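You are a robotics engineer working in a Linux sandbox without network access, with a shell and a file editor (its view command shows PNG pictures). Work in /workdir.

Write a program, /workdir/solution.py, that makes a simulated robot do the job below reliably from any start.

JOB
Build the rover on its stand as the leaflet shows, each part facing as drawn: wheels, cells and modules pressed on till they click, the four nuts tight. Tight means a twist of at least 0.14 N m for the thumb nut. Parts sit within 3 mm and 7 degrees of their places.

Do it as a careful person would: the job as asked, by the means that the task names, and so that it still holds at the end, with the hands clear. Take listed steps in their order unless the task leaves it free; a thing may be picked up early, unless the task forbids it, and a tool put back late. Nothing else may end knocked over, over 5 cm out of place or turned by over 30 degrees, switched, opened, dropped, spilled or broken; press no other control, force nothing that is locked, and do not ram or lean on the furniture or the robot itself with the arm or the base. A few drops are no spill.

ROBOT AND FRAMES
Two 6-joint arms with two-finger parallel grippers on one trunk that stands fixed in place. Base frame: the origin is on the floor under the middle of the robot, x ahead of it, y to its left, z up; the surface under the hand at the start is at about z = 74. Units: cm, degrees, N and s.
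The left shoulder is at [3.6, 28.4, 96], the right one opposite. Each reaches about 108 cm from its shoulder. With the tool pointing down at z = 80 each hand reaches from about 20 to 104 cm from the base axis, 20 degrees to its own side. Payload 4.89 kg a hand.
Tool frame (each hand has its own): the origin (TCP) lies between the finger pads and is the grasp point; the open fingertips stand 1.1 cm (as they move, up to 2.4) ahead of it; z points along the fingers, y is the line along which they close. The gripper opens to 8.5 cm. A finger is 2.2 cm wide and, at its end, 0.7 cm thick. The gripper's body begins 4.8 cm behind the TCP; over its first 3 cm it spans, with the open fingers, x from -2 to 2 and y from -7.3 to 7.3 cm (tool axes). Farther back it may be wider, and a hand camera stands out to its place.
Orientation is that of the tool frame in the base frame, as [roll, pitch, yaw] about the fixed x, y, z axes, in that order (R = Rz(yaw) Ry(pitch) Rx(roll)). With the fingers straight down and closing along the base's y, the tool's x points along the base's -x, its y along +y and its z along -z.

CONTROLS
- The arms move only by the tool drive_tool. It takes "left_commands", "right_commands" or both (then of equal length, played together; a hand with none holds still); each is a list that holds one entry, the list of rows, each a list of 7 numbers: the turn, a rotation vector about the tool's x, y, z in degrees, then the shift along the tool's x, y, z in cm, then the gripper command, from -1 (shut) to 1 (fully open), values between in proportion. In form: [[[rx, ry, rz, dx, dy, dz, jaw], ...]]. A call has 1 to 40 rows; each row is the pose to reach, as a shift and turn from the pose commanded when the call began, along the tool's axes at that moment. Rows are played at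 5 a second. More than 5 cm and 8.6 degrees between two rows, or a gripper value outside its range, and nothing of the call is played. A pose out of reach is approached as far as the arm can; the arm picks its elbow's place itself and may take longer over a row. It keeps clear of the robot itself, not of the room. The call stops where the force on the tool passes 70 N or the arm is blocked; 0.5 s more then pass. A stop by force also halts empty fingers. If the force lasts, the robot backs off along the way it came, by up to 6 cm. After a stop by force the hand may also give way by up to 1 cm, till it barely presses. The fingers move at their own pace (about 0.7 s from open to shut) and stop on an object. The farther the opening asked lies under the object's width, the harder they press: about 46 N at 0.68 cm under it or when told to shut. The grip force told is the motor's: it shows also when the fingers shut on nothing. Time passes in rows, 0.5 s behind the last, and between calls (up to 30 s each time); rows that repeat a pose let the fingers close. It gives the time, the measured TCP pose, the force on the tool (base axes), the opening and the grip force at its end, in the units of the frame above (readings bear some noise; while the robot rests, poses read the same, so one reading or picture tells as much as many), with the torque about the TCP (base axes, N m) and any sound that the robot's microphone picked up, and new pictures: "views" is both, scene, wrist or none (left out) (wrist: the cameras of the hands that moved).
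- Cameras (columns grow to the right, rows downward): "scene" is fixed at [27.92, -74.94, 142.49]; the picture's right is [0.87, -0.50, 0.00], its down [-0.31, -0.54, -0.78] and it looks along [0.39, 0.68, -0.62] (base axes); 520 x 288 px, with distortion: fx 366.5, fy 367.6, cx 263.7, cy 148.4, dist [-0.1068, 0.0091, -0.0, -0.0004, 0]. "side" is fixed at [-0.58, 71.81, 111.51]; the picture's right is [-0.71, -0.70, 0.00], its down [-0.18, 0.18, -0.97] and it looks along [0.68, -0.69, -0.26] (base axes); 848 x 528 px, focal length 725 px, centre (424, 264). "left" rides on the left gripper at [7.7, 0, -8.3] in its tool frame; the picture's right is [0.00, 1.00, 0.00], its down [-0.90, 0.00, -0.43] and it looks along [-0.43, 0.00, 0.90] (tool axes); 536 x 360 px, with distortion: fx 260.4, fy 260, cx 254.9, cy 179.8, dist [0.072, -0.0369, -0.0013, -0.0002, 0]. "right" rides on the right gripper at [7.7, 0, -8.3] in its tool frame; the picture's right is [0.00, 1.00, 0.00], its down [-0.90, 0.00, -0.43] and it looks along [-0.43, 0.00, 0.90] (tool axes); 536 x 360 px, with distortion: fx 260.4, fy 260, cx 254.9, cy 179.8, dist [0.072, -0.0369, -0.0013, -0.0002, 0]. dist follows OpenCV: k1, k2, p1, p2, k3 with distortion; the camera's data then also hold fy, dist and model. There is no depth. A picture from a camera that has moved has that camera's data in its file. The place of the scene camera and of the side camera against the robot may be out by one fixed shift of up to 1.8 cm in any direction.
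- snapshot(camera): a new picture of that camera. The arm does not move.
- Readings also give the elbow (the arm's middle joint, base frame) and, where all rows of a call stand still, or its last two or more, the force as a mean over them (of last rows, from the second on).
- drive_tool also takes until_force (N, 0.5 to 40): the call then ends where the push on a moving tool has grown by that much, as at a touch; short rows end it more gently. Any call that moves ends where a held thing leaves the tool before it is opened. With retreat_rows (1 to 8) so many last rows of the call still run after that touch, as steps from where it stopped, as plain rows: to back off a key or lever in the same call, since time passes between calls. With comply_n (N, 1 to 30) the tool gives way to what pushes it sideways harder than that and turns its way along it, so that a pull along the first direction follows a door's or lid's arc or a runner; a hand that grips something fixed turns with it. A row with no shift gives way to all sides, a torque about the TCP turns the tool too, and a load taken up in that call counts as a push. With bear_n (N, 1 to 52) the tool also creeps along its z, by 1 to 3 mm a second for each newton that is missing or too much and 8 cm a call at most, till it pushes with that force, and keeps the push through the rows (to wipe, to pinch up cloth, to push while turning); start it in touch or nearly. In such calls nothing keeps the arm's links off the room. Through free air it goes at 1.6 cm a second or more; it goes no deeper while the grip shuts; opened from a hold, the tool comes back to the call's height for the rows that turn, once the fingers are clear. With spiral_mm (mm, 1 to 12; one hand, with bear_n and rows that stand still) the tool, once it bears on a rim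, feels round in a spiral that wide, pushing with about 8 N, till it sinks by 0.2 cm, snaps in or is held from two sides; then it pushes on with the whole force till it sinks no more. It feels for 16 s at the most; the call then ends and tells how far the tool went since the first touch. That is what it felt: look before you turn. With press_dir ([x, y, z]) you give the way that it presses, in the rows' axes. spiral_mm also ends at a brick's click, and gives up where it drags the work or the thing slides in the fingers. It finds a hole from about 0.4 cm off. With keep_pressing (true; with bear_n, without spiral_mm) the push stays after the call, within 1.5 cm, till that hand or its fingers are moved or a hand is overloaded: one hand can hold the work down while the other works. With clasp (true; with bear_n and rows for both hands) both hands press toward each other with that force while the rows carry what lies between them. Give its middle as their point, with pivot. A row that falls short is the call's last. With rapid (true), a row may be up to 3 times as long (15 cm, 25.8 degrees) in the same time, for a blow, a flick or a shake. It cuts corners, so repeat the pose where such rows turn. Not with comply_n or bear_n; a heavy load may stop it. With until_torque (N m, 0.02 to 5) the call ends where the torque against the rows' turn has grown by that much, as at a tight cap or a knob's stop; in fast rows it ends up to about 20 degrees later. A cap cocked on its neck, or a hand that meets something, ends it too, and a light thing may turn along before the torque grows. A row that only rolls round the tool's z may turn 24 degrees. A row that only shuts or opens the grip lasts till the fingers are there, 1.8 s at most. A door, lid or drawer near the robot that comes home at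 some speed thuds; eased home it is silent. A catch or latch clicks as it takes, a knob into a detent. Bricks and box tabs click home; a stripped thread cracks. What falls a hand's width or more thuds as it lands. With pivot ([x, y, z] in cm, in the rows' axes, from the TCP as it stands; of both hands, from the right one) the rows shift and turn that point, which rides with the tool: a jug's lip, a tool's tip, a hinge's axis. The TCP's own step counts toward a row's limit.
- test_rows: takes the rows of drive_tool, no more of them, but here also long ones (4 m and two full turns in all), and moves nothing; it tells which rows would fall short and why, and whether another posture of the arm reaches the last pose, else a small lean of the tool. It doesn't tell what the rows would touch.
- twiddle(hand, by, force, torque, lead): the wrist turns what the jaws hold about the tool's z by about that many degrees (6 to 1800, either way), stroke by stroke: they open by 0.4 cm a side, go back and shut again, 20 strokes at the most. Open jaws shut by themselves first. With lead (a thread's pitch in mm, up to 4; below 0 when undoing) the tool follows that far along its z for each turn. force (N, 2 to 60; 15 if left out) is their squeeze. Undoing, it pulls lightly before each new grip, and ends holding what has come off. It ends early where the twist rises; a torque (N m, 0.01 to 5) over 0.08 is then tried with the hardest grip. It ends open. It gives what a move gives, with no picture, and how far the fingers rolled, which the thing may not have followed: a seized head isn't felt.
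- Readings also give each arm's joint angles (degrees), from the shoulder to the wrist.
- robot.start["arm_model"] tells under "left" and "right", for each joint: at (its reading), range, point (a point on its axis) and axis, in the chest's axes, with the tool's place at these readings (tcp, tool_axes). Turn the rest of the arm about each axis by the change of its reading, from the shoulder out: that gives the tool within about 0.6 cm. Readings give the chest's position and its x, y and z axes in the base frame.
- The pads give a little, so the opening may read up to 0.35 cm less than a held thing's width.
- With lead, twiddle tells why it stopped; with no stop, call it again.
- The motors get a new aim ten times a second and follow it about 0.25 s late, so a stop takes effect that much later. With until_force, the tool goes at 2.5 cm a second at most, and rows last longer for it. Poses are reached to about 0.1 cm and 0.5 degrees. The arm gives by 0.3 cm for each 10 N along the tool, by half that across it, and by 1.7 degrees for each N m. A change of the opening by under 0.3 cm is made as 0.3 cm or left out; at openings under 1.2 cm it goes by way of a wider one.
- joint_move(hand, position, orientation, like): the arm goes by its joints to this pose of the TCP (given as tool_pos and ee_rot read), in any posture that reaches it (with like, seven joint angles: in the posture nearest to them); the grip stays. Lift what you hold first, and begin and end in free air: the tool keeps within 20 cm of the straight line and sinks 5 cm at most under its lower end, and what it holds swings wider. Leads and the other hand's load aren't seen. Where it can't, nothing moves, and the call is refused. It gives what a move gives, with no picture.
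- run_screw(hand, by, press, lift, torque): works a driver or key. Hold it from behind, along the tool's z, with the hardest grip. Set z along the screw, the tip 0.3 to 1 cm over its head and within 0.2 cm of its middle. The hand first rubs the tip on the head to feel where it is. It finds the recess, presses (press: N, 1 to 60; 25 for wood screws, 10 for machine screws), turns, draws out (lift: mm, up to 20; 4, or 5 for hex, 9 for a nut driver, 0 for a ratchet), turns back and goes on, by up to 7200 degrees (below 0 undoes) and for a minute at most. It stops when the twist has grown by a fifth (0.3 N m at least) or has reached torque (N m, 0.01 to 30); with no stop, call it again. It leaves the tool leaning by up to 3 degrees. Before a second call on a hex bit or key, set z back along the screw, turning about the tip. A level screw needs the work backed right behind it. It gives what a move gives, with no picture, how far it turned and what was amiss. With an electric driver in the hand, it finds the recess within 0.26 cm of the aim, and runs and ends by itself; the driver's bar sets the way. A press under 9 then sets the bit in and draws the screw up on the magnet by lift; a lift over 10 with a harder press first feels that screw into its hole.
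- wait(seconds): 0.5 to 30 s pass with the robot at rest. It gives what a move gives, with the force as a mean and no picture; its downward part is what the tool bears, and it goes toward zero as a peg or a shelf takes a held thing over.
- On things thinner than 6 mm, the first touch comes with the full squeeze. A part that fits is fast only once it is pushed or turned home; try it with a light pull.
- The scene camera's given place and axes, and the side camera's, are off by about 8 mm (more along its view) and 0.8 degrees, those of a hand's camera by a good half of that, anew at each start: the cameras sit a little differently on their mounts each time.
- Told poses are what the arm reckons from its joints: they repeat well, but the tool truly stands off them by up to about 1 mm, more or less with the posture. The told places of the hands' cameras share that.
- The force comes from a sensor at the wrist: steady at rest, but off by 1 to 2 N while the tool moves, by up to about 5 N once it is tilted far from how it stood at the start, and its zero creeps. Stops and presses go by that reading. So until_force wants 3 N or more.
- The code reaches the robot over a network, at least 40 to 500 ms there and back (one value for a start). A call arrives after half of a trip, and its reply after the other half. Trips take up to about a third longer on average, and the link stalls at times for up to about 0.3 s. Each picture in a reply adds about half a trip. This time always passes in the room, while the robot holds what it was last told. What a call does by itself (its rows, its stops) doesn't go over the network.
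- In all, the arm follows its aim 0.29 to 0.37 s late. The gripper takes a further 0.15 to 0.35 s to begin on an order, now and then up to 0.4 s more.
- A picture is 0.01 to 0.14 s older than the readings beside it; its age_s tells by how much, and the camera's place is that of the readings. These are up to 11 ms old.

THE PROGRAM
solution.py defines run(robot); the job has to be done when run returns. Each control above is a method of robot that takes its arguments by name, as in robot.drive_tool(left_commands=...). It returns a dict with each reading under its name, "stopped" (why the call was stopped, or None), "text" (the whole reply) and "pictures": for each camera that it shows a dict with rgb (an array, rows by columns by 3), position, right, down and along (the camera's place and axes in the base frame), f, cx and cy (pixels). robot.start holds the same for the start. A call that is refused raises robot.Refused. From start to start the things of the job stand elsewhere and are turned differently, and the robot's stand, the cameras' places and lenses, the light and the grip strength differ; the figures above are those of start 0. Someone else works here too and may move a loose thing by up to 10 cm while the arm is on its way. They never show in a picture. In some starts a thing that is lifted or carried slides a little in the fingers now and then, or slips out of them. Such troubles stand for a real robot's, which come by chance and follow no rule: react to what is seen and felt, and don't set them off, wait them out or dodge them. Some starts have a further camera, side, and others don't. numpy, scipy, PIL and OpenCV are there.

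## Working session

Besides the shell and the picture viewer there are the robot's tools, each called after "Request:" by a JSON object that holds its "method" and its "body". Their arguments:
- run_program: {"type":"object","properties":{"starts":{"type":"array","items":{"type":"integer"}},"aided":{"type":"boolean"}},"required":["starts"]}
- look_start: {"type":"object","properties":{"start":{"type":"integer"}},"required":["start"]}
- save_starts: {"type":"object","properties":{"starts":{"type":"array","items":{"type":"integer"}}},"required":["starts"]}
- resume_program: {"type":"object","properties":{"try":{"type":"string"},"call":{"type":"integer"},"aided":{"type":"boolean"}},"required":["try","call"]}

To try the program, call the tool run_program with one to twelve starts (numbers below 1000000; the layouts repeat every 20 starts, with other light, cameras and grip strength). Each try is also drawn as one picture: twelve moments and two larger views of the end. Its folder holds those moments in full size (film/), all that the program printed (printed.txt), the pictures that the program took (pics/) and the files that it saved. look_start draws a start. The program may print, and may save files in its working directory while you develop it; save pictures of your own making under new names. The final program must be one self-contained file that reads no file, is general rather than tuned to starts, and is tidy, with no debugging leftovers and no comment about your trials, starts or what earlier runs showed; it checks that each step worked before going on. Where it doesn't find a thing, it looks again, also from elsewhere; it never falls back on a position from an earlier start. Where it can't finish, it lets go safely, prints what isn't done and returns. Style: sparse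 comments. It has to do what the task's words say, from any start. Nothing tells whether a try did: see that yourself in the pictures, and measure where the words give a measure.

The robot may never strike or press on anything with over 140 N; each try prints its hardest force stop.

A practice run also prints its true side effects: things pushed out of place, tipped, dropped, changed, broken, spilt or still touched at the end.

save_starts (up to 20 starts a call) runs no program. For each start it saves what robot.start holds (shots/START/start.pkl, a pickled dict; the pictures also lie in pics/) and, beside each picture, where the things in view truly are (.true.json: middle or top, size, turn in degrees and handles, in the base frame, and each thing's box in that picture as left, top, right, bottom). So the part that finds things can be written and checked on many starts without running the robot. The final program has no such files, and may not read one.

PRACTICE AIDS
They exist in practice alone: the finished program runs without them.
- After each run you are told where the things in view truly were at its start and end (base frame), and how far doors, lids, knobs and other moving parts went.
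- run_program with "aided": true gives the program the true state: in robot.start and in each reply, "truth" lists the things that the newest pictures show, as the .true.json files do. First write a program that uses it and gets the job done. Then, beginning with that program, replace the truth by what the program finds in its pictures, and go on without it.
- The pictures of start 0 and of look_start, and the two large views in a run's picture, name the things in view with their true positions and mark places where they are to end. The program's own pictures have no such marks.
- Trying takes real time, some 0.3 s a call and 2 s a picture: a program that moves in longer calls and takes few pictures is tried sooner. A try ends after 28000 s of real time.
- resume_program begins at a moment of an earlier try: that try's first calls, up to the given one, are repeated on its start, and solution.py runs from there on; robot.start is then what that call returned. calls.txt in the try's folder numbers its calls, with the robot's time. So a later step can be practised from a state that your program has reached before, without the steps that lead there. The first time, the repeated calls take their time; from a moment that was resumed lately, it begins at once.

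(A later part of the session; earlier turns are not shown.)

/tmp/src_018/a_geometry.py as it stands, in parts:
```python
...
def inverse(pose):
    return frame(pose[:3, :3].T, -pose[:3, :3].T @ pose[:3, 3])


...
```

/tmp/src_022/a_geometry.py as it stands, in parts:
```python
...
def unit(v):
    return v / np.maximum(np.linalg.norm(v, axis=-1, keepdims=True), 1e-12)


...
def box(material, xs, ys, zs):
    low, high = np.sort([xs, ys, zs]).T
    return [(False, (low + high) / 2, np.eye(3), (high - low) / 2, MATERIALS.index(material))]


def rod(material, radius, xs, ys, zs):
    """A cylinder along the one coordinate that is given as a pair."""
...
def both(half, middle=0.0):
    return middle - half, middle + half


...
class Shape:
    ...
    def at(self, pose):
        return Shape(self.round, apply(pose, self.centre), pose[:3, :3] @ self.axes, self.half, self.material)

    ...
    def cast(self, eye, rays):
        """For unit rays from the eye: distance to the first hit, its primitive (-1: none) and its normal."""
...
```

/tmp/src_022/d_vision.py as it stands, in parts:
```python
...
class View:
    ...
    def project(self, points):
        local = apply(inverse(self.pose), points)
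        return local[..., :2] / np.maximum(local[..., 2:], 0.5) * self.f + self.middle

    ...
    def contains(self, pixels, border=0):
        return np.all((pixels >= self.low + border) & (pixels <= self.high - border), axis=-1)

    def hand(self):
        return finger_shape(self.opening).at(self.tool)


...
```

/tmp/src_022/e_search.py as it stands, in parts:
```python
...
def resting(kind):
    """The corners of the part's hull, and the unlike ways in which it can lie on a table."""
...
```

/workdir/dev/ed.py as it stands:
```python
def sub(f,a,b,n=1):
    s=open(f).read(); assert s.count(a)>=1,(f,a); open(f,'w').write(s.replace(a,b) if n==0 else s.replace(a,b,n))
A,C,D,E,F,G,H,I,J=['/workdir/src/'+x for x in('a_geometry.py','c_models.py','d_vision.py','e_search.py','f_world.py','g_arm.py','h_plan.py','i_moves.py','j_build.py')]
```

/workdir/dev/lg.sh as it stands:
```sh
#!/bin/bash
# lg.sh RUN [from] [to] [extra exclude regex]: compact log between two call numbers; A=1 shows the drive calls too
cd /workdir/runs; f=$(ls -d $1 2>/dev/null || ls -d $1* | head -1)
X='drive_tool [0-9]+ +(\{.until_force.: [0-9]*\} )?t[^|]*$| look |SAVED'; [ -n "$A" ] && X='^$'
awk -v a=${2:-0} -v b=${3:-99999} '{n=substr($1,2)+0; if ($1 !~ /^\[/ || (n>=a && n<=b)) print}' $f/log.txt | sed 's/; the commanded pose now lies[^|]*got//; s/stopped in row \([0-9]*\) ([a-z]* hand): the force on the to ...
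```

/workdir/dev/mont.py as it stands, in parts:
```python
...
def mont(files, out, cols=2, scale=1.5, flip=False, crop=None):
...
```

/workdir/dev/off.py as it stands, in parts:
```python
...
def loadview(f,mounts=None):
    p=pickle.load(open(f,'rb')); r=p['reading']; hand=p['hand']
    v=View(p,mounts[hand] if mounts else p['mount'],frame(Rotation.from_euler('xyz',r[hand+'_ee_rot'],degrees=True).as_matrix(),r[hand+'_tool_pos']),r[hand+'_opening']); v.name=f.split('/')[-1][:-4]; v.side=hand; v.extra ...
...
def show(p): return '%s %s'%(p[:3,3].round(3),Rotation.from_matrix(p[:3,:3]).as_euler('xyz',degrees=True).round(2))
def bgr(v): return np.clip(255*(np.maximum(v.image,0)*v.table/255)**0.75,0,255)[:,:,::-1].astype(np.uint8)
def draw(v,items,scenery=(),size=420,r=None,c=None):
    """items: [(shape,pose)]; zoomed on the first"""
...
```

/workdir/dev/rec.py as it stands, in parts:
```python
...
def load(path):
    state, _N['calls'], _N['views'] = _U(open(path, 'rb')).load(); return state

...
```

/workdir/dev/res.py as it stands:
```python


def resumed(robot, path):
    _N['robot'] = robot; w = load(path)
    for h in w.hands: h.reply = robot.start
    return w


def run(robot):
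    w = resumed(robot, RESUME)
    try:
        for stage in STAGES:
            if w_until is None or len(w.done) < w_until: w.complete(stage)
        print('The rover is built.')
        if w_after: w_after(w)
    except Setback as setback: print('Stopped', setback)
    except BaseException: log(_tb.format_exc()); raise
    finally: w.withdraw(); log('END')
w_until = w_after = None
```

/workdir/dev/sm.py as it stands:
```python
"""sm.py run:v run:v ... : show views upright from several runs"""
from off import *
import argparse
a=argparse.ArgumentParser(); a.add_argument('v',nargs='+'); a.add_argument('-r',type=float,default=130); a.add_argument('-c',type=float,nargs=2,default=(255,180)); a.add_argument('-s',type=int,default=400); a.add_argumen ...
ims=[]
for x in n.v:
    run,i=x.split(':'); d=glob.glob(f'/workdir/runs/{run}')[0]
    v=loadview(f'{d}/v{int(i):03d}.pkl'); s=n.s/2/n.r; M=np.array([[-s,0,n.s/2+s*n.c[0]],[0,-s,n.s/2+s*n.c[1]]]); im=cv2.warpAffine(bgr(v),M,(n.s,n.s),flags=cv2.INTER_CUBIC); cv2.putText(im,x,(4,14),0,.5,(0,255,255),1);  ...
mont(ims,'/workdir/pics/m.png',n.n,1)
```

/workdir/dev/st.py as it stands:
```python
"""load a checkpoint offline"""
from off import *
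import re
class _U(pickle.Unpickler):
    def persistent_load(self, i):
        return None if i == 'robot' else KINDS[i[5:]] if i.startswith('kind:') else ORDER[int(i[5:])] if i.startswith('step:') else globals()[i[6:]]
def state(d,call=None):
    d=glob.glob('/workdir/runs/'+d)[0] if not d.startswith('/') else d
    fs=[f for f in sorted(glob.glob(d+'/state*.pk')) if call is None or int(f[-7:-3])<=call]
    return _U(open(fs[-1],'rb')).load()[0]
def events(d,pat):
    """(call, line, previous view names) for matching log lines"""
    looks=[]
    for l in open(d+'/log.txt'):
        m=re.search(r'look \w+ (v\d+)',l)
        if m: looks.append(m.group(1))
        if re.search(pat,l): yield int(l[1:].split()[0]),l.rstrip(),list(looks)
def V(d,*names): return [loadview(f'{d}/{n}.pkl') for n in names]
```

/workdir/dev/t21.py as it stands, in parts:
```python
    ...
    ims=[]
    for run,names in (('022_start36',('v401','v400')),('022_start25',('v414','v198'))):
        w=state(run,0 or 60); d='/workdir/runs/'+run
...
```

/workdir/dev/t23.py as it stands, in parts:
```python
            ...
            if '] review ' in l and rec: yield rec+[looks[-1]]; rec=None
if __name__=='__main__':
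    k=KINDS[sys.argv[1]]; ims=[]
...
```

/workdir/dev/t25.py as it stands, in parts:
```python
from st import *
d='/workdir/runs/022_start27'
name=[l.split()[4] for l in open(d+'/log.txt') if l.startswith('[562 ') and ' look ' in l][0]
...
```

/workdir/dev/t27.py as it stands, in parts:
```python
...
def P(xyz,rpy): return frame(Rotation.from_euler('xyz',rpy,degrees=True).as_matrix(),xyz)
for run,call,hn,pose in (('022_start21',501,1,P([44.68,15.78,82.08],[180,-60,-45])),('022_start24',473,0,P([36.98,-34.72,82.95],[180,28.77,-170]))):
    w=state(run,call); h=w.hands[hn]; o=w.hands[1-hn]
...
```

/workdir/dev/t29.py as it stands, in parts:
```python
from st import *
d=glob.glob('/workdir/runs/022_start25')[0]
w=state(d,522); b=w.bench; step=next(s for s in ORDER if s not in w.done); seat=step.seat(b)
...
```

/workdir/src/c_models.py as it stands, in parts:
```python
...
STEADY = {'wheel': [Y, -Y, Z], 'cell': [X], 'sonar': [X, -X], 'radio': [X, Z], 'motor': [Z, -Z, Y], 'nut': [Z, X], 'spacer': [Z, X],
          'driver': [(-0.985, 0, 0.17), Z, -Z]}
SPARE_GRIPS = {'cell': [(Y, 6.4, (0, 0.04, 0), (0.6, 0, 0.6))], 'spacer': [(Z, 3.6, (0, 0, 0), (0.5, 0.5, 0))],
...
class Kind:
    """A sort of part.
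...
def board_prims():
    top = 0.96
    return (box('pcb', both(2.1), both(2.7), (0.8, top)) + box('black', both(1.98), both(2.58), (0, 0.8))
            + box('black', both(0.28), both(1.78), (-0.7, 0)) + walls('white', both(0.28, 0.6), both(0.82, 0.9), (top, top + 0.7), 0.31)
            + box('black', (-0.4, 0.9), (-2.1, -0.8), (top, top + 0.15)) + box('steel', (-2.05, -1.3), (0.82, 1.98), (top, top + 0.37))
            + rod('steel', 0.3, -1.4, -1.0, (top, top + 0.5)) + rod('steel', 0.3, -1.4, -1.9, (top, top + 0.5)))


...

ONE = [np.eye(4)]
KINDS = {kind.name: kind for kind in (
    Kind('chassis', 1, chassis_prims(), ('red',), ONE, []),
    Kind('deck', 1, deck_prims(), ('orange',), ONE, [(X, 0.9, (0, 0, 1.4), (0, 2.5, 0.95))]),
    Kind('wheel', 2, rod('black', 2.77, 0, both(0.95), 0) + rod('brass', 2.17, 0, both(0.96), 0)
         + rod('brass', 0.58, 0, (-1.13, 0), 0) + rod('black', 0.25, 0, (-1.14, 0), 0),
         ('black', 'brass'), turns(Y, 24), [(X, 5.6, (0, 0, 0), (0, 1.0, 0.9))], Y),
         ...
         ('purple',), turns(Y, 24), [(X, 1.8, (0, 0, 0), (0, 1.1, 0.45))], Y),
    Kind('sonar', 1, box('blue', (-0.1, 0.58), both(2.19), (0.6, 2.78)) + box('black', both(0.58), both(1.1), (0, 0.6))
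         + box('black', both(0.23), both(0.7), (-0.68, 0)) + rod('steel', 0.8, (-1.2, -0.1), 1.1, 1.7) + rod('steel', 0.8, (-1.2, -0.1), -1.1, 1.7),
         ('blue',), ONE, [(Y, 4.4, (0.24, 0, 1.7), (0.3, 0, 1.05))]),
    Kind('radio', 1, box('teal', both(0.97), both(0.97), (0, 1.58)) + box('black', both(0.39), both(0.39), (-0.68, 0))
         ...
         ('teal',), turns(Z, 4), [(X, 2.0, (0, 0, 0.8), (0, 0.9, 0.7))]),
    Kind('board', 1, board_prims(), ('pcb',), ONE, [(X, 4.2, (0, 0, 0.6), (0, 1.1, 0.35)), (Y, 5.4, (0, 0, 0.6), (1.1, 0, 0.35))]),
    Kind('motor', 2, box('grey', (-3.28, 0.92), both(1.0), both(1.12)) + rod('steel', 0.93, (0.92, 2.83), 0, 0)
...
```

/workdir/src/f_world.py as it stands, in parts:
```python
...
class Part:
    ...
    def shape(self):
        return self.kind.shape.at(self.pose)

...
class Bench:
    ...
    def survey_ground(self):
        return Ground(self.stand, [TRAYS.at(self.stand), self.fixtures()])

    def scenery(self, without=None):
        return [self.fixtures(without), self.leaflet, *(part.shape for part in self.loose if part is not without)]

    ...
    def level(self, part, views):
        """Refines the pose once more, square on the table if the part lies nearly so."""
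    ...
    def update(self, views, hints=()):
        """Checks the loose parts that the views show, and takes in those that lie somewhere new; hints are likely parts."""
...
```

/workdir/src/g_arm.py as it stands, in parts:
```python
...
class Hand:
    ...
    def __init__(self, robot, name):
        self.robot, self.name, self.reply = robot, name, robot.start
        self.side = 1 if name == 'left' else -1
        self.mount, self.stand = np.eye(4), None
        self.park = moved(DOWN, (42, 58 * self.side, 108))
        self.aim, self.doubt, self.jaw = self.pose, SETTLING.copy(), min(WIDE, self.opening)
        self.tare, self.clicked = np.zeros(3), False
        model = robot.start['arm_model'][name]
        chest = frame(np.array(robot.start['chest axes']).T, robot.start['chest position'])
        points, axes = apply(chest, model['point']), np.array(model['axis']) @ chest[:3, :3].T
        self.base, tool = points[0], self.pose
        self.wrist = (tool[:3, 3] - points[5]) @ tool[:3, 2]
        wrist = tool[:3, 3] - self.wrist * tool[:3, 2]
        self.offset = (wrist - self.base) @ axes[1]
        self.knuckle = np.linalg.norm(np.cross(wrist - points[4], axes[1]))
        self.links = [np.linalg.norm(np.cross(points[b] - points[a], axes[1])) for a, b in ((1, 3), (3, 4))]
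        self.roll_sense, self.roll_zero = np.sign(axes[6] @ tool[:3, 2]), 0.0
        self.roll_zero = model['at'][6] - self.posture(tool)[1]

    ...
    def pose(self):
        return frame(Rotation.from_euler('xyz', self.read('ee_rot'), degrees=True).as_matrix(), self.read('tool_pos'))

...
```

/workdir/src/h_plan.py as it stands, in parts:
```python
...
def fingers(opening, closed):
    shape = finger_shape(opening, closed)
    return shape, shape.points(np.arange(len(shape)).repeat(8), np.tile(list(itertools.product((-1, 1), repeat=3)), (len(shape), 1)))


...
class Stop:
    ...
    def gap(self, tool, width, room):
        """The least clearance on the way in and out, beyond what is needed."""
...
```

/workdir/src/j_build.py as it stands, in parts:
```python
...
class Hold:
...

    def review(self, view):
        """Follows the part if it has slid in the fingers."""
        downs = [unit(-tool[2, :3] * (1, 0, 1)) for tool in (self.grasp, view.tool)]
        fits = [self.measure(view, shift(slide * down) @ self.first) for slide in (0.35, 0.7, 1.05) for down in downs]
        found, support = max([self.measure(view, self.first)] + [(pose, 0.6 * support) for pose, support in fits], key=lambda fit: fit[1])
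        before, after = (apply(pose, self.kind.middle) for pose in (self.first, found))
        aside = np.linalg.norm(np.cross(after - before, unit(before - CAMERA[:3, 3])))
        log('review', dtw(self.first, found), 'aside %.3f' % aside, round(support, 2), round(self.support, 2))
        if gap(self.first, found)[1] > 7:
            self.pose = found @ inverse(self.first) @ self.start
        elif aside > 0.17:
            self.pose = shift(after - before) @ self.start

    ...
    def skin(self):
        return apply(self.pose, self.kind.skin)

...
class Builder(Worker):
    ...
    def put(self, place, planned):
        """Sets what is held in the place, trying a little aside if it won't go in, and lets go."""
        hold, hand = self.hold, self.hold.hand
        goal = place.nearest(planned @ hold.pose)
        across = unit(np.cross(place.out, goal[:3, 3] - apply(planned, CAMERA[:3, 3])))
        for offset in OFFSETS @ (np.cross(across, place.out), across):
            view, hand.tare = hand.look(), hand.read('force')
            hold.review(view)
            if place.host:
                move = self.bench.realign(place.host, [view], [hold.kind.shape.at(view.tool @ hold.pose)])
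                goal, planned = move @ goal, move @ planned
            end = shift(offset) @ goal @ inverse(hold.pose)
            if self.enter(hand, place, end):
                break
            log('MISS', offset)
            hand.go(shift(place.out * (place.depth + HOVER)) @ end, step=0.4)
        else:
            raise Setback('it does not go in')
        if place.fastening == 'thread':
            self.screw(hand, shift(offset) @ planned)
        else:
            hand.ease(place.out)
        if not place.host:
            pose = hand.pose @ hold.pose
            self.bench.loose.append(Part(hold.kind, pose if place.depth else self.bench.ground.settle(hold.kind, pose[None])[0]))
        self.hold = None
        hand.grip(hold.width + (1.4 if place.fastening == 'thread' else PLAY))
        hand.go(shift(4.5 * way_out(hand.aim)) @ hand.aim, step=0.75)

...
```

```bash
cd /workdir; W=210 A=1 dev/lg.sh 023_start25 542 575 ' look |SAVED'; grep ' look ' runs/023_start25/log.txt | tail -5
```

```text
[542] r drive_tool 7 t1758 [56.05 -8.96 82.24] F [0.5 1.8 2.5] T [-0.14 -0.27 0.25] w 4.88 g 0.1 
[542] plan sonar [54.395 -8.956 75.202] [-0.09 0.27 0.11] right 0.25 [54.649 -8.95 78.319] [-179.91 -0.27 -179.89] -> [47.651 7.793 84.561] [179.95 -0.03 -179.4] seat
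[543] r drive_tool 17 t1763 [54.4 -8.76 84.44] F [0.2 0. -0.9] T [0. 0.07 0.02] w 8.52 g 0.1 
[545] r drive_tool 14 t1766 [54.48 -8.91 84.39] F [0.3 -0.1 -0.5] T [0. 0.09 0.03] w 8.52 g 0.1 
[546] inspected sonar d[-0.005 0.01 0.008] r[0.09 -0.26 -0.43] [54.39 -8.946 75.209] [-0.01 0.01 -0.33] [1.97 0.38 0.5]
[546] plan sonar [54.39 -8.946 75.209] [-0.01 0.01 -0.33] right 0.24 [54.631 -8.947 78.327] [-179.99 -0.01 179.67] -> [47.651 7.793 84.561] [179.95 -0.03 -179.4] seat
[547] r drive_tool 4 t1770 [54.61 -8.96 82.84] F [0.4 0.1 -0.2] T [0. 0.1 0.04] w 5.84 g 0.1 
[548] regrasp fit d[0.005 0.004 0.002] r[-0. -0. 0.03]
[549] r drive_tool 10 {'until_force': 5} t1773 [54.67 -8.94 78.27] F [0. -0.2 -0.4] T [0.03 0.04 0.05] w 5.84 g 0.1 
[549] at grasp d[0.034 0.002 -0.059] r[0.11 -0.11 -0.1]
[550] r drive_tool 4 t1775 [54.66 -8.94 78.29] F [0.3 0. 0.1] T [0. 0.09 0.05] w 4.39 g 46.3 
[551] hold [0.254 0.004 3.081] [179.88 0.5 179.83] pre d[-0.016 0.013 0.002] r[0.02 -0.6 -0.07] free d[-0.369 -0.001 0.065] r[-0.05 -6.47 0.1] 0.25
[552] r drive_tool 5 t1777 [54.65 -8.94 81.33] F [0.2 0.3 -0.9] T [-0.04 0.06 0.02] w 4.39 g 46.7 
[553] r drive_tool 10 t1780 [47.68 7.8 86.21] F [-0.1 -0.1 -0.6] T [0.01 0.01 0.03] w 4.39 g 46.5 
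[553] brace [60.452 13.416 82.93] [-135.05 -0.03 -179.4]
[554] l drive_tool 15 t1785 [60.46 13.37 84.46] F [-0.2 -0.3 1.2] T [0.15 -0.08 0.06] w 0.33 g 0.1 
[555] l drive_tool 12 {'until_force': 4} t1788 [60.47 13.39 82.82] F [0.3 -1. 1.7] T [0.12 -0.05 0.04] w 0.33 g 0.0 | FORCESTOP11
[556] l drive_tool 3 t1789 [60.46 13.5 82.81] F [0.1 -0.7 3.3] T [0.1 -0.03 0.02] w 0.33 g 0.0 
[557] review d[-0.111 -0.002 -0.132] r[0.05 -5.38 -0.05] aside 0.051 0.23 0.25
[557] realign d[0.017 0.017 -0.] r[-0. 0.01 -0.1] 0.41
[557] left 1.69 F 0.0 d[-0.029 -0.012 1.688] r[0.02 0.27 0.16] False
[558] r drive_tool 4 {'until_force': 7} t1791 [47.66 7.8 85.59] F [0.1 0. -0.4] T [-0.01 0.05 0.04] w 4.39 g 46.1 
[559] r drive_tool 7 {'until_force': 15} t1793 [47.75 7.81 85.16] F [0. -0.3 4.4] T [0. 0.06 0.04] w 4.39 g 46.3 
[559] left 0.64 F 5.0 d[0.041 -0.002 0.638] r[0.02 0.17 0.16] False
[560] r drive_tool 6 t1795 [47.73 7.85 85.04] F [0.5 -1. 11.8] T [-0.04 0.03 0.04] w 4.39 g 47.3 
[560] left 0.52 F 12.4 d[0.021 0.038 0.518] r[0.12 0.07 0.16] False
[561] r drive_tool 6 t1797 [47.76 7.86 84.94] F [-1.2 -2.9 21.] T [-0.04 0.11 0.04] w 4.39 g 46.4 
[561] left 0.42 F 21.6 d[0.051 0.048 0.418] r[0.12 0.07 0.16] False
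[562] r drive_tool 6 t1799 [47.77 7.88 84.48] F [-2.8 -3.3 22.7] T [-0.17 0.19 0.04] w 4.39 g 46.9 | heard: snap
[562] left -0.04 F 23.3 d[0.061 0.068 -0.042] r[0.02 0.07 0.16] True
[563] r drive_tool 5 t1801 [47.75 7.87 84.48] F [3.3 0.9 -0.9] T [-0.03 -0.02 0.03] w 4.39 g 46.8 
[564] r drive_tool 4 t1803 [47.63 7.83 84.48] F [0.4 -0.1 -0.1] T [0.01 0.11 0.03] w 4.88 g 0.1 
[565] r drive_tool 7 t1805 [47.71 7.81 88.93] F [0.2 0.1 -0.5] T [-0.02 0.07 0.02] w 4.88 g 0.1 
[566] l drive_tool 15 t1809 [41.97 57.99 108.04] F [0.1 -0.9 -0.4] T [0.13 -0.03 0.] w 0.33 g 0.1 
[567] r drive_tool 14 t1813 [47.35 8.04 90.68] F [0.7 -0.1 -0.7] T [0.03 0.14 0.02] w 8.52 g 0.0 
[569] r drive_tool 14 t1817 [47.55 7.82 90.66] F [0.2 0.3 -0.8] T [-0.06 0.09 0.02] w 8.52 g 0.1 
[570] realign d[-0.008 0.005 0.001] r[0. 0. -0.14] 0.39
[570] CHECK sonar d[-0.042 0.016 0.048] r[-0.07 0.97 0.64] [0.07 1.17] 0.31 True
[570] plan radio [40.396 -23.3 74.968] [-18.38 -89.19 113.46] right 3.16 [40.57 -25.343 76.837] [179.64 -44.23 95.34] -> [41.212 -25.743 76.755] [180. 45. 135.] layover
[571] r drive_tool 11 t1822 [40.72 -24.41 82.86] F [0.3 0.7 -0.6] T [-0.09 0.1 0.03] w 8.52 g 0.1 
[573] r drive_tool 14 t1826 [40.54 -24.6 82.85] F [0.3 0.2 -0.3] T [-0.03 0.09 0.03] w 8.52 g 0.1 
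[574] inspected radio d[0.026 0.035 0.015] r[0.73 0.3 0.05] [40.422 -23.265 74.983] [-52.11 -89.97 147.25] [2.69 0.58 0.69]
[574] plan radio [40.422 -23.265 74.983] [-52.11 -89.97 147.25] right 3.18 [40.607 -25.332 76.825] [179.97 -44.98 95.16] -> [41.212 -25.743 76.755] [180. 45. 135.] layover
[575] r drive_tool 9 t1831 [40.65 -25.33 81.35] F [1.3 2.1 -1.7] T [-0.13 0.18 0.24] w 3.41 g 0.0 
[613 2570s] look left v184 [-58.32  -7.95 -99.23] age 0.05
[615 2571s] look left v185 [-47.1   -7.89 -94.57] age 0.025
[617 2573s] look left v186 [-48.42 -15.76 -93.05] age 0.052
[620 2577s] look right v187 [-48.38  -0.06 -93.02] age 0.033
[622 2578s] look right v188 [-55.35  -7.93 -91.72] age 0.04
```

```bash
cd /workdir/dev && OMP_NUM_THREADS=1 python3 sm.py 023_start25:184 023_start25:185 023_start25:186 023_start25:187 023_start25:188 -r 170 -s 600 -n 3
```

```text
(no output)
```

View /workdir/pics/m.png

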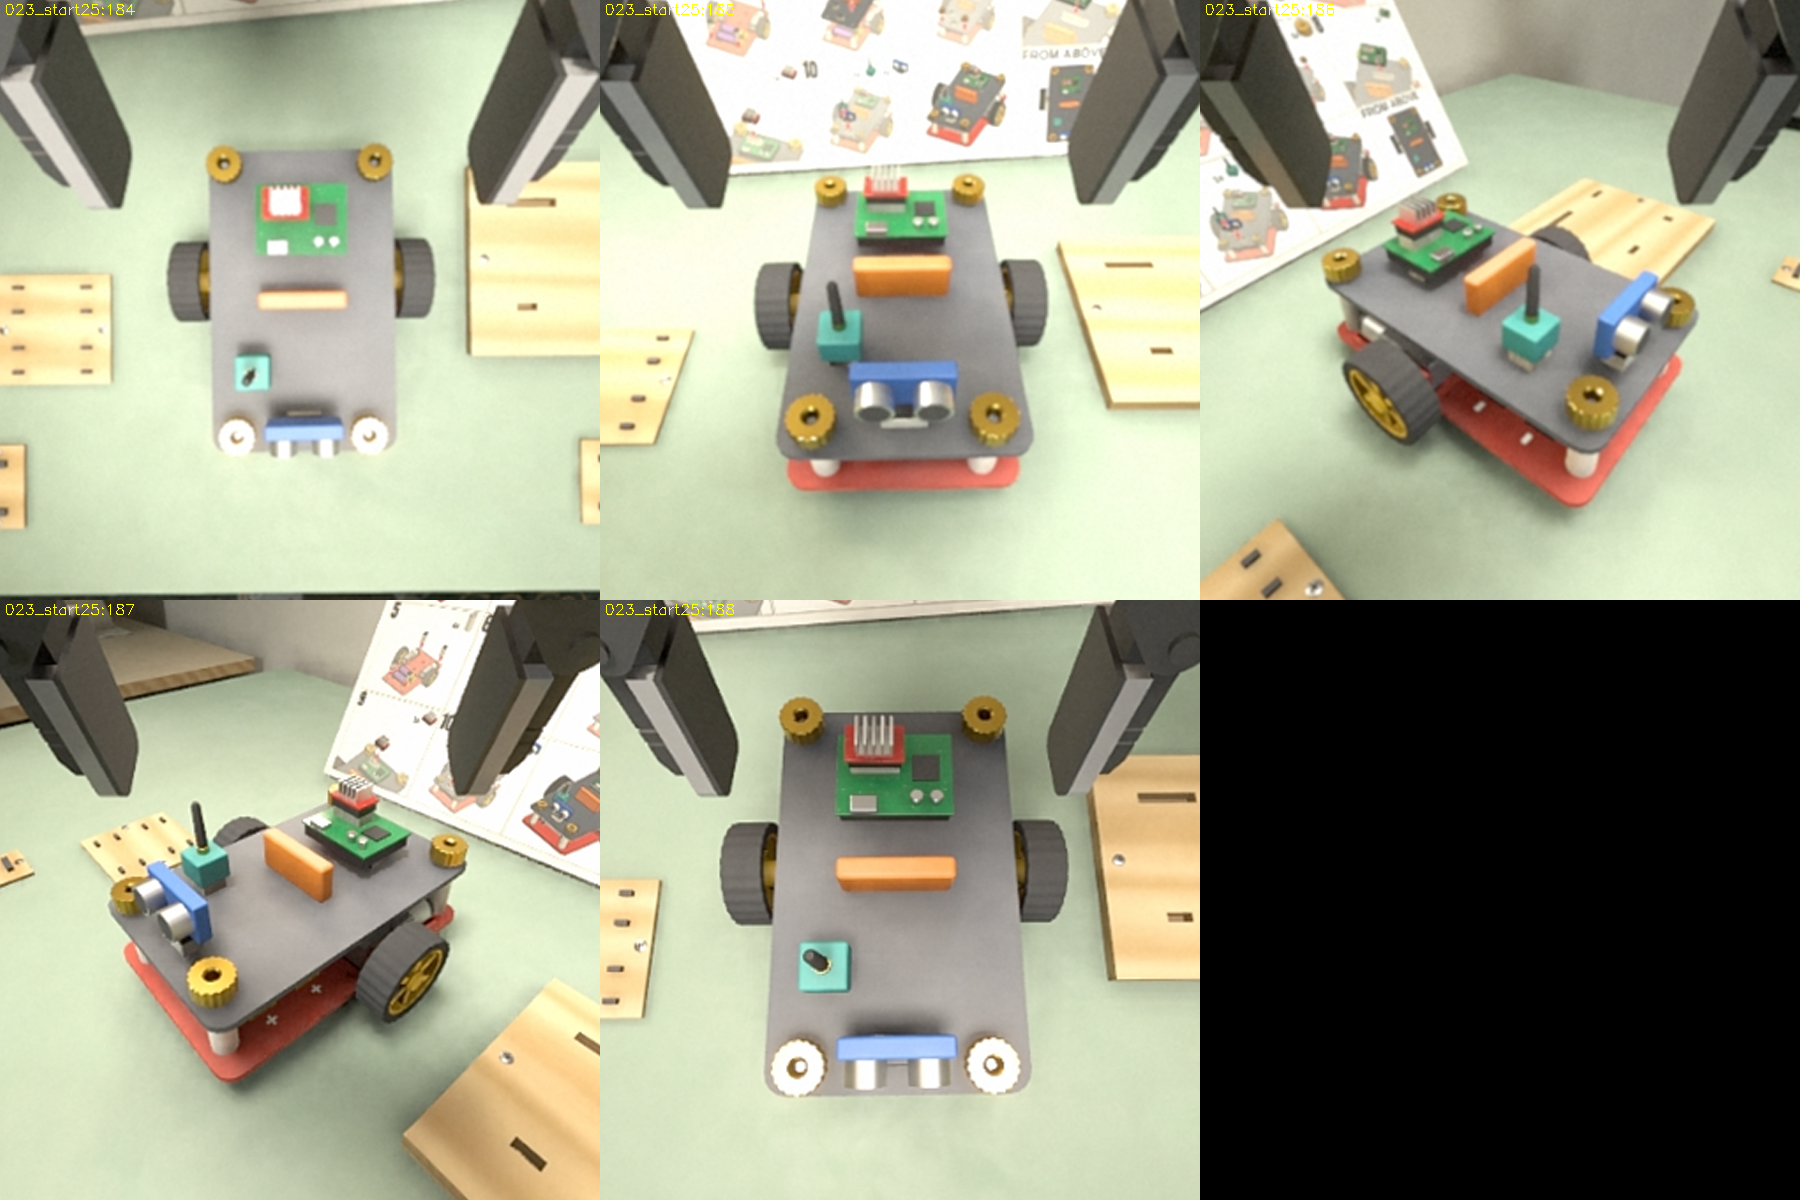

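```bash
cd /workdir/dev && cat > t30.py <<'EOF'
from st import *
# rectified leaflet from the best views of a run
def rect(run,box,scale=60,n=1):
    d=glob.glob('/workdir/runs/'+run)[0]; w=state(d,60); L=w.bench.leaflet
    R=L.axes[0]; c=L.centre[0]-R[:,0]*0.17
    (y0,y1),(z0,z1)=box
    ys,zs=np.meshgrid(np.arange(y0,y1,-1/scale),np.arange(z1,z0,-1/scale))
    P=c+ys[...,None]*R[:,1]+(zs[...,None]-14.85)*R[:,2]
    best=[]
    for f in sorted(glob.glob(d+'/v*.pkl')):
        p=pickle.load(open(f,'rb')); e=np.array(p['position']); m=P[P.shape[0]//2,P.shape[1]//2]
        if np.linalg.norm(e-m)>40: continue
        v=loadview(f); Q=P[::40,::40].reshape(-1,3); uv=v.project(Q); eye=v.pose[:3,3]
        ok=v.contains(uv,1)&(v.hand().cast(eye,unit(Q-eye))[1]<0)
        best.append((ok.mean()**4*abs(unit(m-eye)@R[:,0])/np.linalg.norm(m-eye)**2,f))
    out=[]
    for s,f in sorted(best,reverse=True)[:n]:
        v=loadview(f); im=cv2.remap(bgr(v),v.project(P).astype(np.float32),None,cv2.INTER_CUBIC); cv2.putText(im,run+f[-9:-4],(4,14),0,.5,(0,0,255),1); out.append(im)
    return out
if __name__=='__main__':
    ims=[]
    for r in ('022_start38','022_start36','022_start25','022_start21','022_start27','022_start24'): ims+=rect(r,((-2,-21),(0,10.5)),42)
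    mont(ims,'/workdir/pics/m.png',2,1)
EOF
OMP_NUM_THREADS=1 python3 t30.py
```

```text
(no output)
```

View /workdir/pics/m.png

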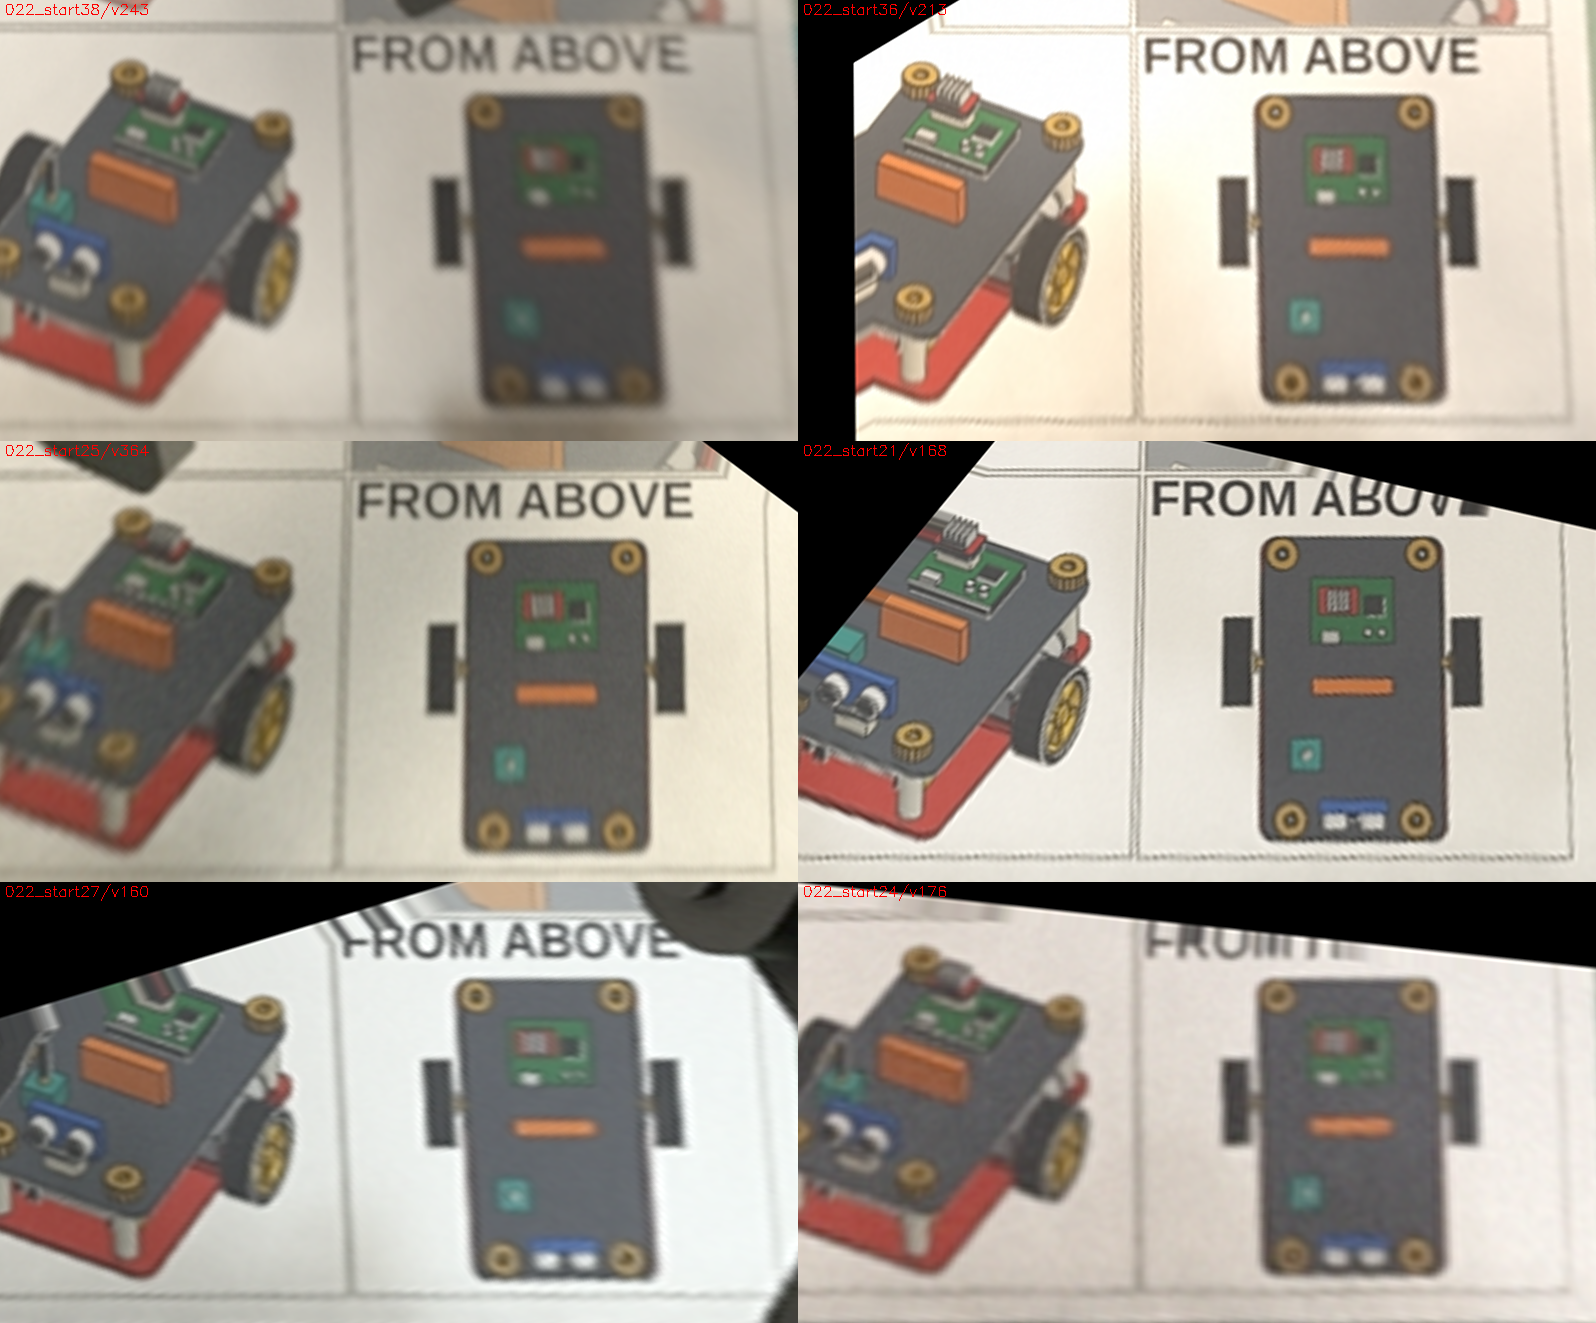

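```bash
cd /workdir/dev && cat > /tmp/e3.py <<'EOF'
from ed import *
sub(C,"""    Kind('sonar', 1, box('blue', (-0.1, 0.58), both(2.19), (0.6, 2.78)) + box('black', both(0.58), both(1.1), (0, 0.6))
         + box('black', both(0.23), both(0.7), (-0.68, 0)) + rod('steel', 0.8, (-1.2, -0.1), 1.1, 1.7) + rod('steel', 0.8, (-1.2, -0.1), -1.1, 1.7),
         ('blue',), ONE, [(Y, 4.4, (0.24, 0, 1.7), (0.3, 0, 1.05))]),""","""    Kind('sonar', 1, sonar_prims(), ('blue',), ONE, [(Y, 4.4, (0.24, 0, 1.7), (0.3, 0, 1.05))]),""")
sub(C,"""ONE = [np.eye(4)]""","""def sonar_prims():
    prims = (box('blue', (-0.1, 0.58), both(2.19), (0.6, 2.78)) + box('black', both(0.58), both(1.1), (0, 0.6))
             + box('black', both(0.23), both(0.7), (-0.68, 0)))
    for y in both(1.1):
        prims += rod('steel', 0.8, (-1.2, -0.1), y, 1.7) + rod('black', 0.62, (-1.22, -1.19), y, 1.7)
    return prims


ONE = [np.eye(4)]""")
sub(C,"Kind('board', 1, board_prims(), ('pcb',), ONE,","Kind('board', 1, board_prims(), ('pcb', 'black'), ONE,")
sub(C,"""          'driver': [(-0.985, 0, 0.17), Z, -Z]}""","""          'driver': [(-0.985, 0, 0.17), Z, -Z], 'board': [Z, (0.985, 0, 0.17), (-0.985, 0, 0.17)]}""")
sub(J,"""    def review(self, view):
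        \"\"\"Follows the part if it has slid in the fingers.\"\"\"""","""    def review(self, view, touched):
        \"\"\"Follows the part if it has slid in the fingers, or was turned by a touch.\"\"\"""")
sub(J,"        if gap(self.first, found)[1] > 7:","        if touched and gap(self.first, found)[1] > 7:")
sub(J,"hold.review(view)","hold.review(view, offset.any())")
EOF
PYTHONPATH=. python3 /tmp/e3.py
cat > t31.py <<'EOF'
from st import *
ims=[]
def test(run,call,kind,names):
    d=glob.glob('/workdir/runs/'+run)[0]; w=state(d,call); b=w.bench; b.ground=b.survey_ground()
    b.loose=[p for p in b.loose if p.kind.name!=kind]; vs=V(d,*['v%03d'%n for n in names]); t=time.time(); b.update(vs)
    f=[p for p in b.loose if p.kind.name==kind]; print(run,names,[(show(p.pose),np.round(p.rate,2)) for p in f],'%.1fs'%(time.time()-t))
    if f:
        b.level(f[0],vs); print('   level',show(f[0].pose),'low',f[0].skin[:,2].min().round(2),f[0].pose[2,:3].round(2))
        for v in sorted(vs,key=lambda v:np.linalg.norm(v.pose[:3,3]-f[0].middle))[:2]: ims.append(draw(v,[(f[0].shape.at(inverse(f[0].pose)),f[0].pose)],b.scenery(f[0]),380))
    return w,f
if __name__=='__main__':
    print([r[2,:3].round(2) for r in resting(KINDS['board'])[1]]); print([r[2,:3].round(2) for r in resting(KINDS['sonar'])[1]])
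    test('022_start20',480,'board',(146,147,148,149)); test('022_start38',480,'board',(145,146)); test('022_start38',480,'board',(167,168))
    test('022_start25',522,'sonar',(195,196,197,198)); test('022_start25',522,'sonar',(199,200));test('022_start36',525,'sonar',(187,188,189,190))
    mont(ims,'/workdir/pics/m.png',4,1)
EOF
OMP_NUM_THREADS=1 python3 t31.py
```

```text
[array([ 0.12,  0.  , -0.99]), array([-0.,  0.,  1.]), array([-0.38,  0.  ,  0.92]), array([0.38, 0.  , 0.92]), array([-0.99,  0.  ,  0.15]), array([ 0.99, -0.  ,  0.15]), array([ 0.99,  0.  , -0.13]), array([-0.  , -0.99,  0.15]), array([0.  , 0.99, 0.15])]
[array([-1.,  0.,  0.]), array([1., 0., 0.]), array([0.85, 0.  , 0.52]), array([ 0.25,  0.  , -0.97]), array([ 0.,  0., -1.]), array([-0.  , -0.65,  0.76]), array([0.  , 0.65, 0.76]), array([0., 0., 1.]), array([ 0.25, -0.97, -0.  ]), array([0.26, 0.97, 0.  ]), array([-0., -1.,  0.]), array([-0.,  1.,  0.]), array([ 0.51, -0.77, -0.37]), array([ 0.46,  0.85, -0.26])]
022_start20 (146, 147, 148, 149) [('[49.439  6.77  75.749] [179.59   5.18  53.68]', array([2.75, 0.45, 0.99]))] 1.9s
   level [49.439  6.77  75.749] [179.55   5.22  53.67] low 73.99 [-0.09  0.01 -1.  ]
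022_start38 (145, 146) [('[ 87.348 -12.307  75.579] [-179.11    5.06  171.37]', array([2.63, 0.43, 0.99]))] 1.2s
   level [ 87.358 -12.298  75.556] [-179.01    5.45  171.32] low 73.76 [-0.1  -0.02 -1.  ]
022_start38 (167, 168) [('[ 87.332 -12.308  75.71 ] [-178.69    5.57  171.46]', array([2.8 , 0.43, 1.  ]))] 0.9s
   level [ 87.325 -12.307  75.719] [-178.61    5.86  171.43] low 73.9 [-0.1  -0.02 -0.99]
022_start25 (195, 196, 197, 198) [('[57.019 -8.785 75.838] [  2.08  88.61 -15.  ]', array([1.93, 0.49, 0.  ]))] 0.6s
   level [57.015 -8.783 75.858] [ -2.75  89.97 -19.73] low 75.28 [-1. -0.  0.]
022_start25 (199, 200) [('[57.009 -8.761 75.873] [70.4  86.83 53.79]', array([2.  , 0.45, 0.36]))] 0.4s
   level [57.001 -8.755 75.894] [27.91 89.97 11.24] low 75.31 [-1.  0.  0.]
022_start36 (187, 188, 189, 190) [('[77.253 -4.177 75.83 ] [-28.13  88.97 146.53]', array([1.53, 0.4 , 0.53]))] 0.9s
   level [77.259 -4.18  75.84 ] [   8.77   89.98 -176.64] low 75.26 [-1.  0.  0.]
```

View /workdir/pics/m.png

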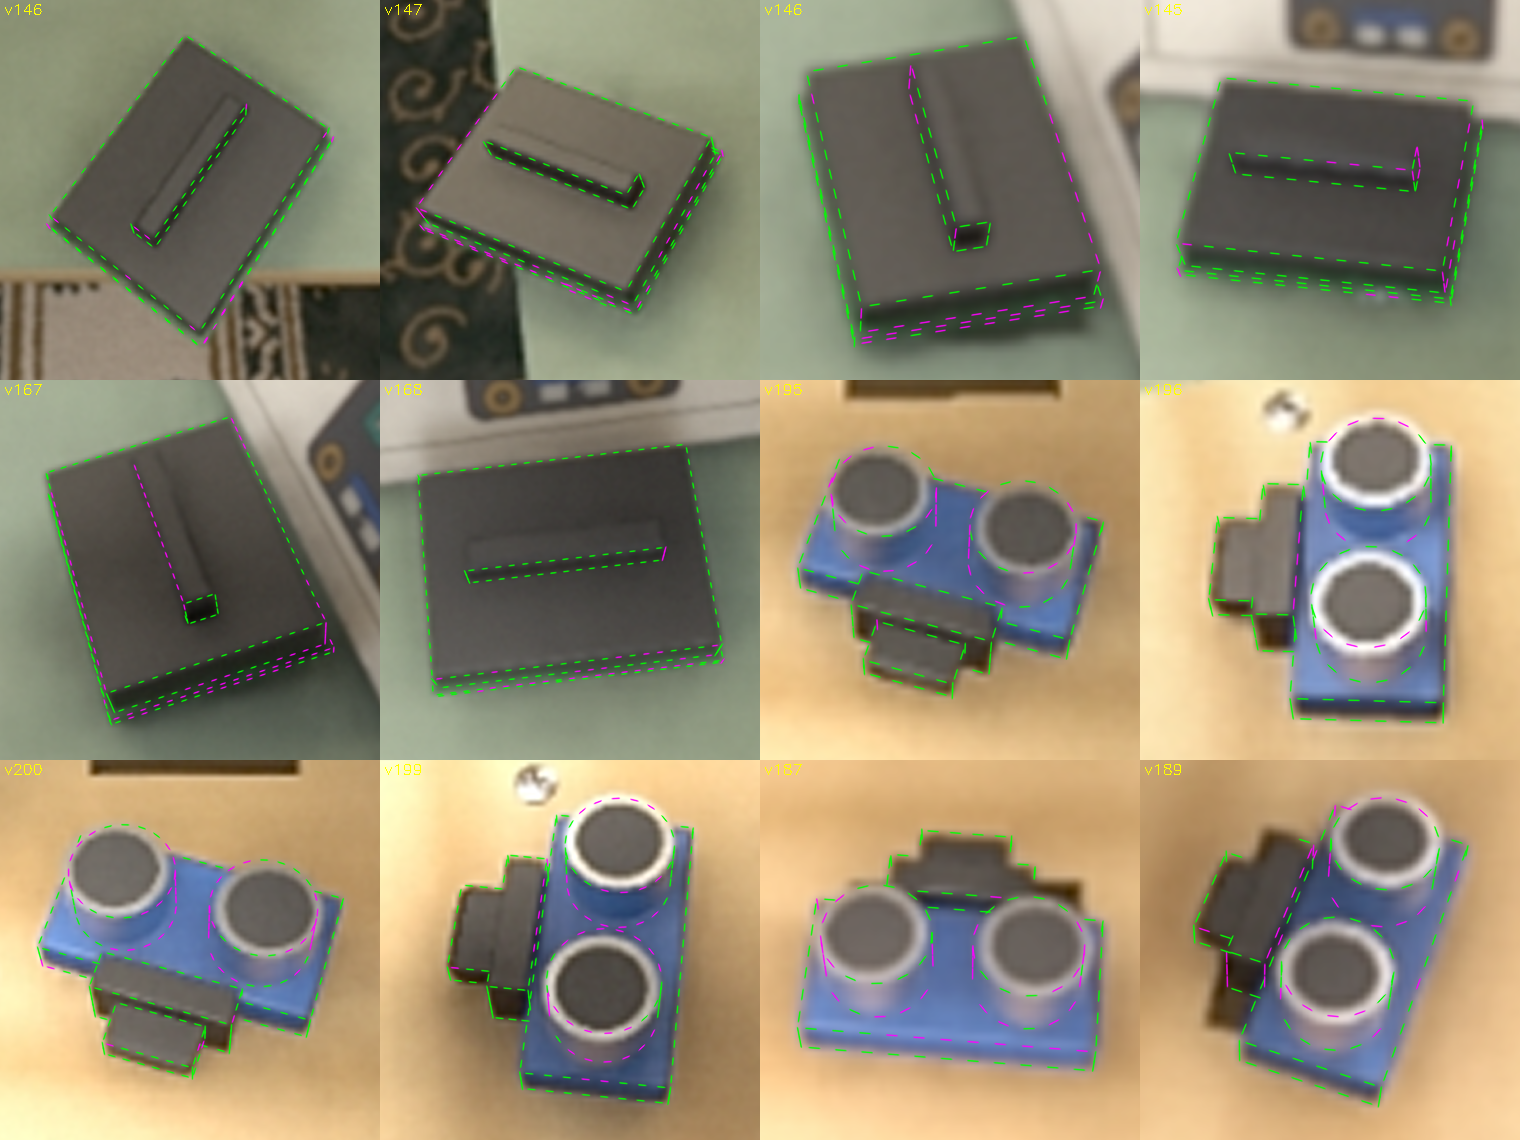

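```bash
cd /workdir/dev && cat fd.py t14.py
```

```text
from off import *
class D(dict):
    __getattr__=dict.__getitem__
def fitdims(model,d,pose,views,fixed=(),free=(1,1,1,1,1,1),mount=False,sched=((8,3),(5,2),(3,1.2),(2,.7),(2,.5),(2,.5)),scenery=(),nuis=0.05,damp=3):
    d=D(d); keys=[k for k in d if k not in fixed]; nk=len(keys); d0=dict(d); nv=len(views); off=np.zeros((nv,3)); told=[v.told.copy() for v in views]
    for reach,sigma in sched:
        sh=Shape.of(model(d)); E=[Edges(v,sh,pose,scenery,reach) for v in views]
        for it in range(4):
            sh=Shape.of(model(d)); alt=[Shape.of(model(D({**d,k:d[k]+1e-3}))) for k in keys]
            n=12+nk+3*nv; H=np.zeros((n,n)); b=np.zeros(n); rs=[];ws=[]
            for vi,e in enumerate(E):
                if not len(e.index): continue
                loc=sh.points(e.index,e.local); P=apply(pose,loc); r,w,g=e.match(P,sigma); c=e.view.pose
                J=np.zeros((len(r),n)); J[:,:3]=np.cross(P-pose[:3,3],g); J[:,3:6]=g
                J[:,6:9]=-np.cross(P-c[:3,3],g)@e.view.told[:3,:3]; J[:,9:12]=-g@e.view.told[:3,:3]
                for i,a in enumerate(alt): J[:,12+i]=np.sum(((a.points(e.index,e.local)-loc)@pose[:3,:3].T)*g,1)/1e-3
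                J[:,12+nk+3*vi:15+nk+3*vi]=-g
                H+=J.T@(J*w[:,None]); b+=J.T@(w*r); rs.append(r); ws.append(w)
            pr=np.r_[np.where(free,1e-2,1e14),[1e-2 if mount else 1e14]*6,[damp**2]*nk,[1/nuis**2]*3*nv]
            b[12:12+nk]-=damp**2*np.array([d[k]-d0[k] for k in keys]); b[12+nk:]-=off.ravel()/nuis**2
            s=np.linalg.solve(H+np.diag(pr),b); pose=twisted(pose,s[:6]); views[0].mount[:]=twisted(views[0].mount,s[6:12])
            for i,k in enumerate(keys): d[k]+=s[12+i]
            off+=s[12+nk:].reshape(-1,3)
            for v,t,o in zip(views,told,off): v.told=shift(o)@t
    rs=np.concatenate(rs); ws=np.concatenate(ws); sd=np.sqrt(np.diag(np.linalg.inv(H+np.diag(pr))))
    print('pose',pose[:3,3],Rotation.from_matrix(pose[:3,:3]).as_euler('xyz',degrees=True),'n',len(rs),'w',ws.mean().round(2),'med',np.median(np.abs(rs)).round(2))
    print(' '.join('%s=%.3f(%d)'%(k,d[k],1000*sd[12+i]) for i,k in enumerate(keys)))
    return d,pose,off,E
from fd import *
import re,io,contextlib
def seqs(kind,pat='/workdir/runs/018_start*'):
    for d in sorted(glob.glob(pat)):
        looks=[]; cur=None
        for l in open(d+'/log.txt'):
            m=re.search(r'look \w+ (v\d+)',l)
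            if m: looks.append(m.group(1))
            if 'inspected ' in l:
                cur=None
                if 'inspected '+kind in l:
                    g=re.findall(r'\[([^\]]*)\]',l); cur=frame(Rotation.from_euler('xyz',np.array(g[4].split(),float),degrees=True).as_matrix(),np.array(g[3].split(),float)); n=len(looks)
            if '] hold [' in l and cur is not None and len(looks)==n+2:
                yield d,cur,[loadview(f'{d}/{x}.pkl') for x in looks[-4:]]; cur=None
M={'nut':(lambda d: rod('brass',d.R,0,0,(d.c,d.H))+rod('brass',d.r,0,0,(0,d.c))+rod('black',d.b,0,0,(-0.01,d.H+0.01)),dict(R=1.08,c=.33,H=1.3,r=.7,b=.38)),
 'cell':(lambda d: rod('purple',d.R,0,(-d.y,d.L),0)+rod('yellow',d.R,0,(-d.L,-d.y),0),dict(R=.9,y=2.3,L=3.25)),
 'wheel':(lambda d: rod('black',d.R,0,both(d.w),0)+rod('brass',d.r,0,both(d.w+.01),0)+rod('brass',d.h,0,(-d.p,0),0)+rod('black',d.b,0,(-d.p-.01,0),0),dict(R=2.78,w=.98,r=2.2,h=.62,p=1.2,b=.27))}
if __name__=='__main__':
  kind=sys.argv[1]; model,d0=M[kind]; out=[]
  for d,pose,views in seqs(kind):
    free=(1,1,1,1,1,1)
    if kind=='nut':
        if pose[2,2]<.99 or pose[2,3]>74.2: continue
        pose=shift(*pose[:2,3],74); free=(0,0,0,1,1,0)
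    if kind=='wheel':
        if pose[2,3]<77: continue
        b=pose[1,3]>0 if '' else None
        best=None
        ys=[float(re.findall(r'start(\d+)',d)[0])]
        st=np.array(truth(int(ys[0]))[0]['centre']); wy=[t['centre'][1] for t in truth(int(ys[0])) if 'wheel' in t['name']]
        side=1 if pose[1,3]>min(wy)+5 or (pose[1,3]>15) else -1
        pose=moved(spin(Z,0 if side>0 else 180),pose[:3,3]); free=(1,0,1,1,1,1)
    if kind=='cell': free=(1,0,1,1,1,1)
    with contextlib.redirect_stdout(io.StringIO()): dd,p,off,E=fitdims(model,d0,pose,views,free=free,nuis=0.03,sched=((5,2),(3,1.2),(2,.7),(2,.5)))
    print(d[-6:],show(p),' '.join('%s=%.3f'%kv for kv in dd.items())); out.append(list(dd.values()))
  print(np.median(out,0))
```

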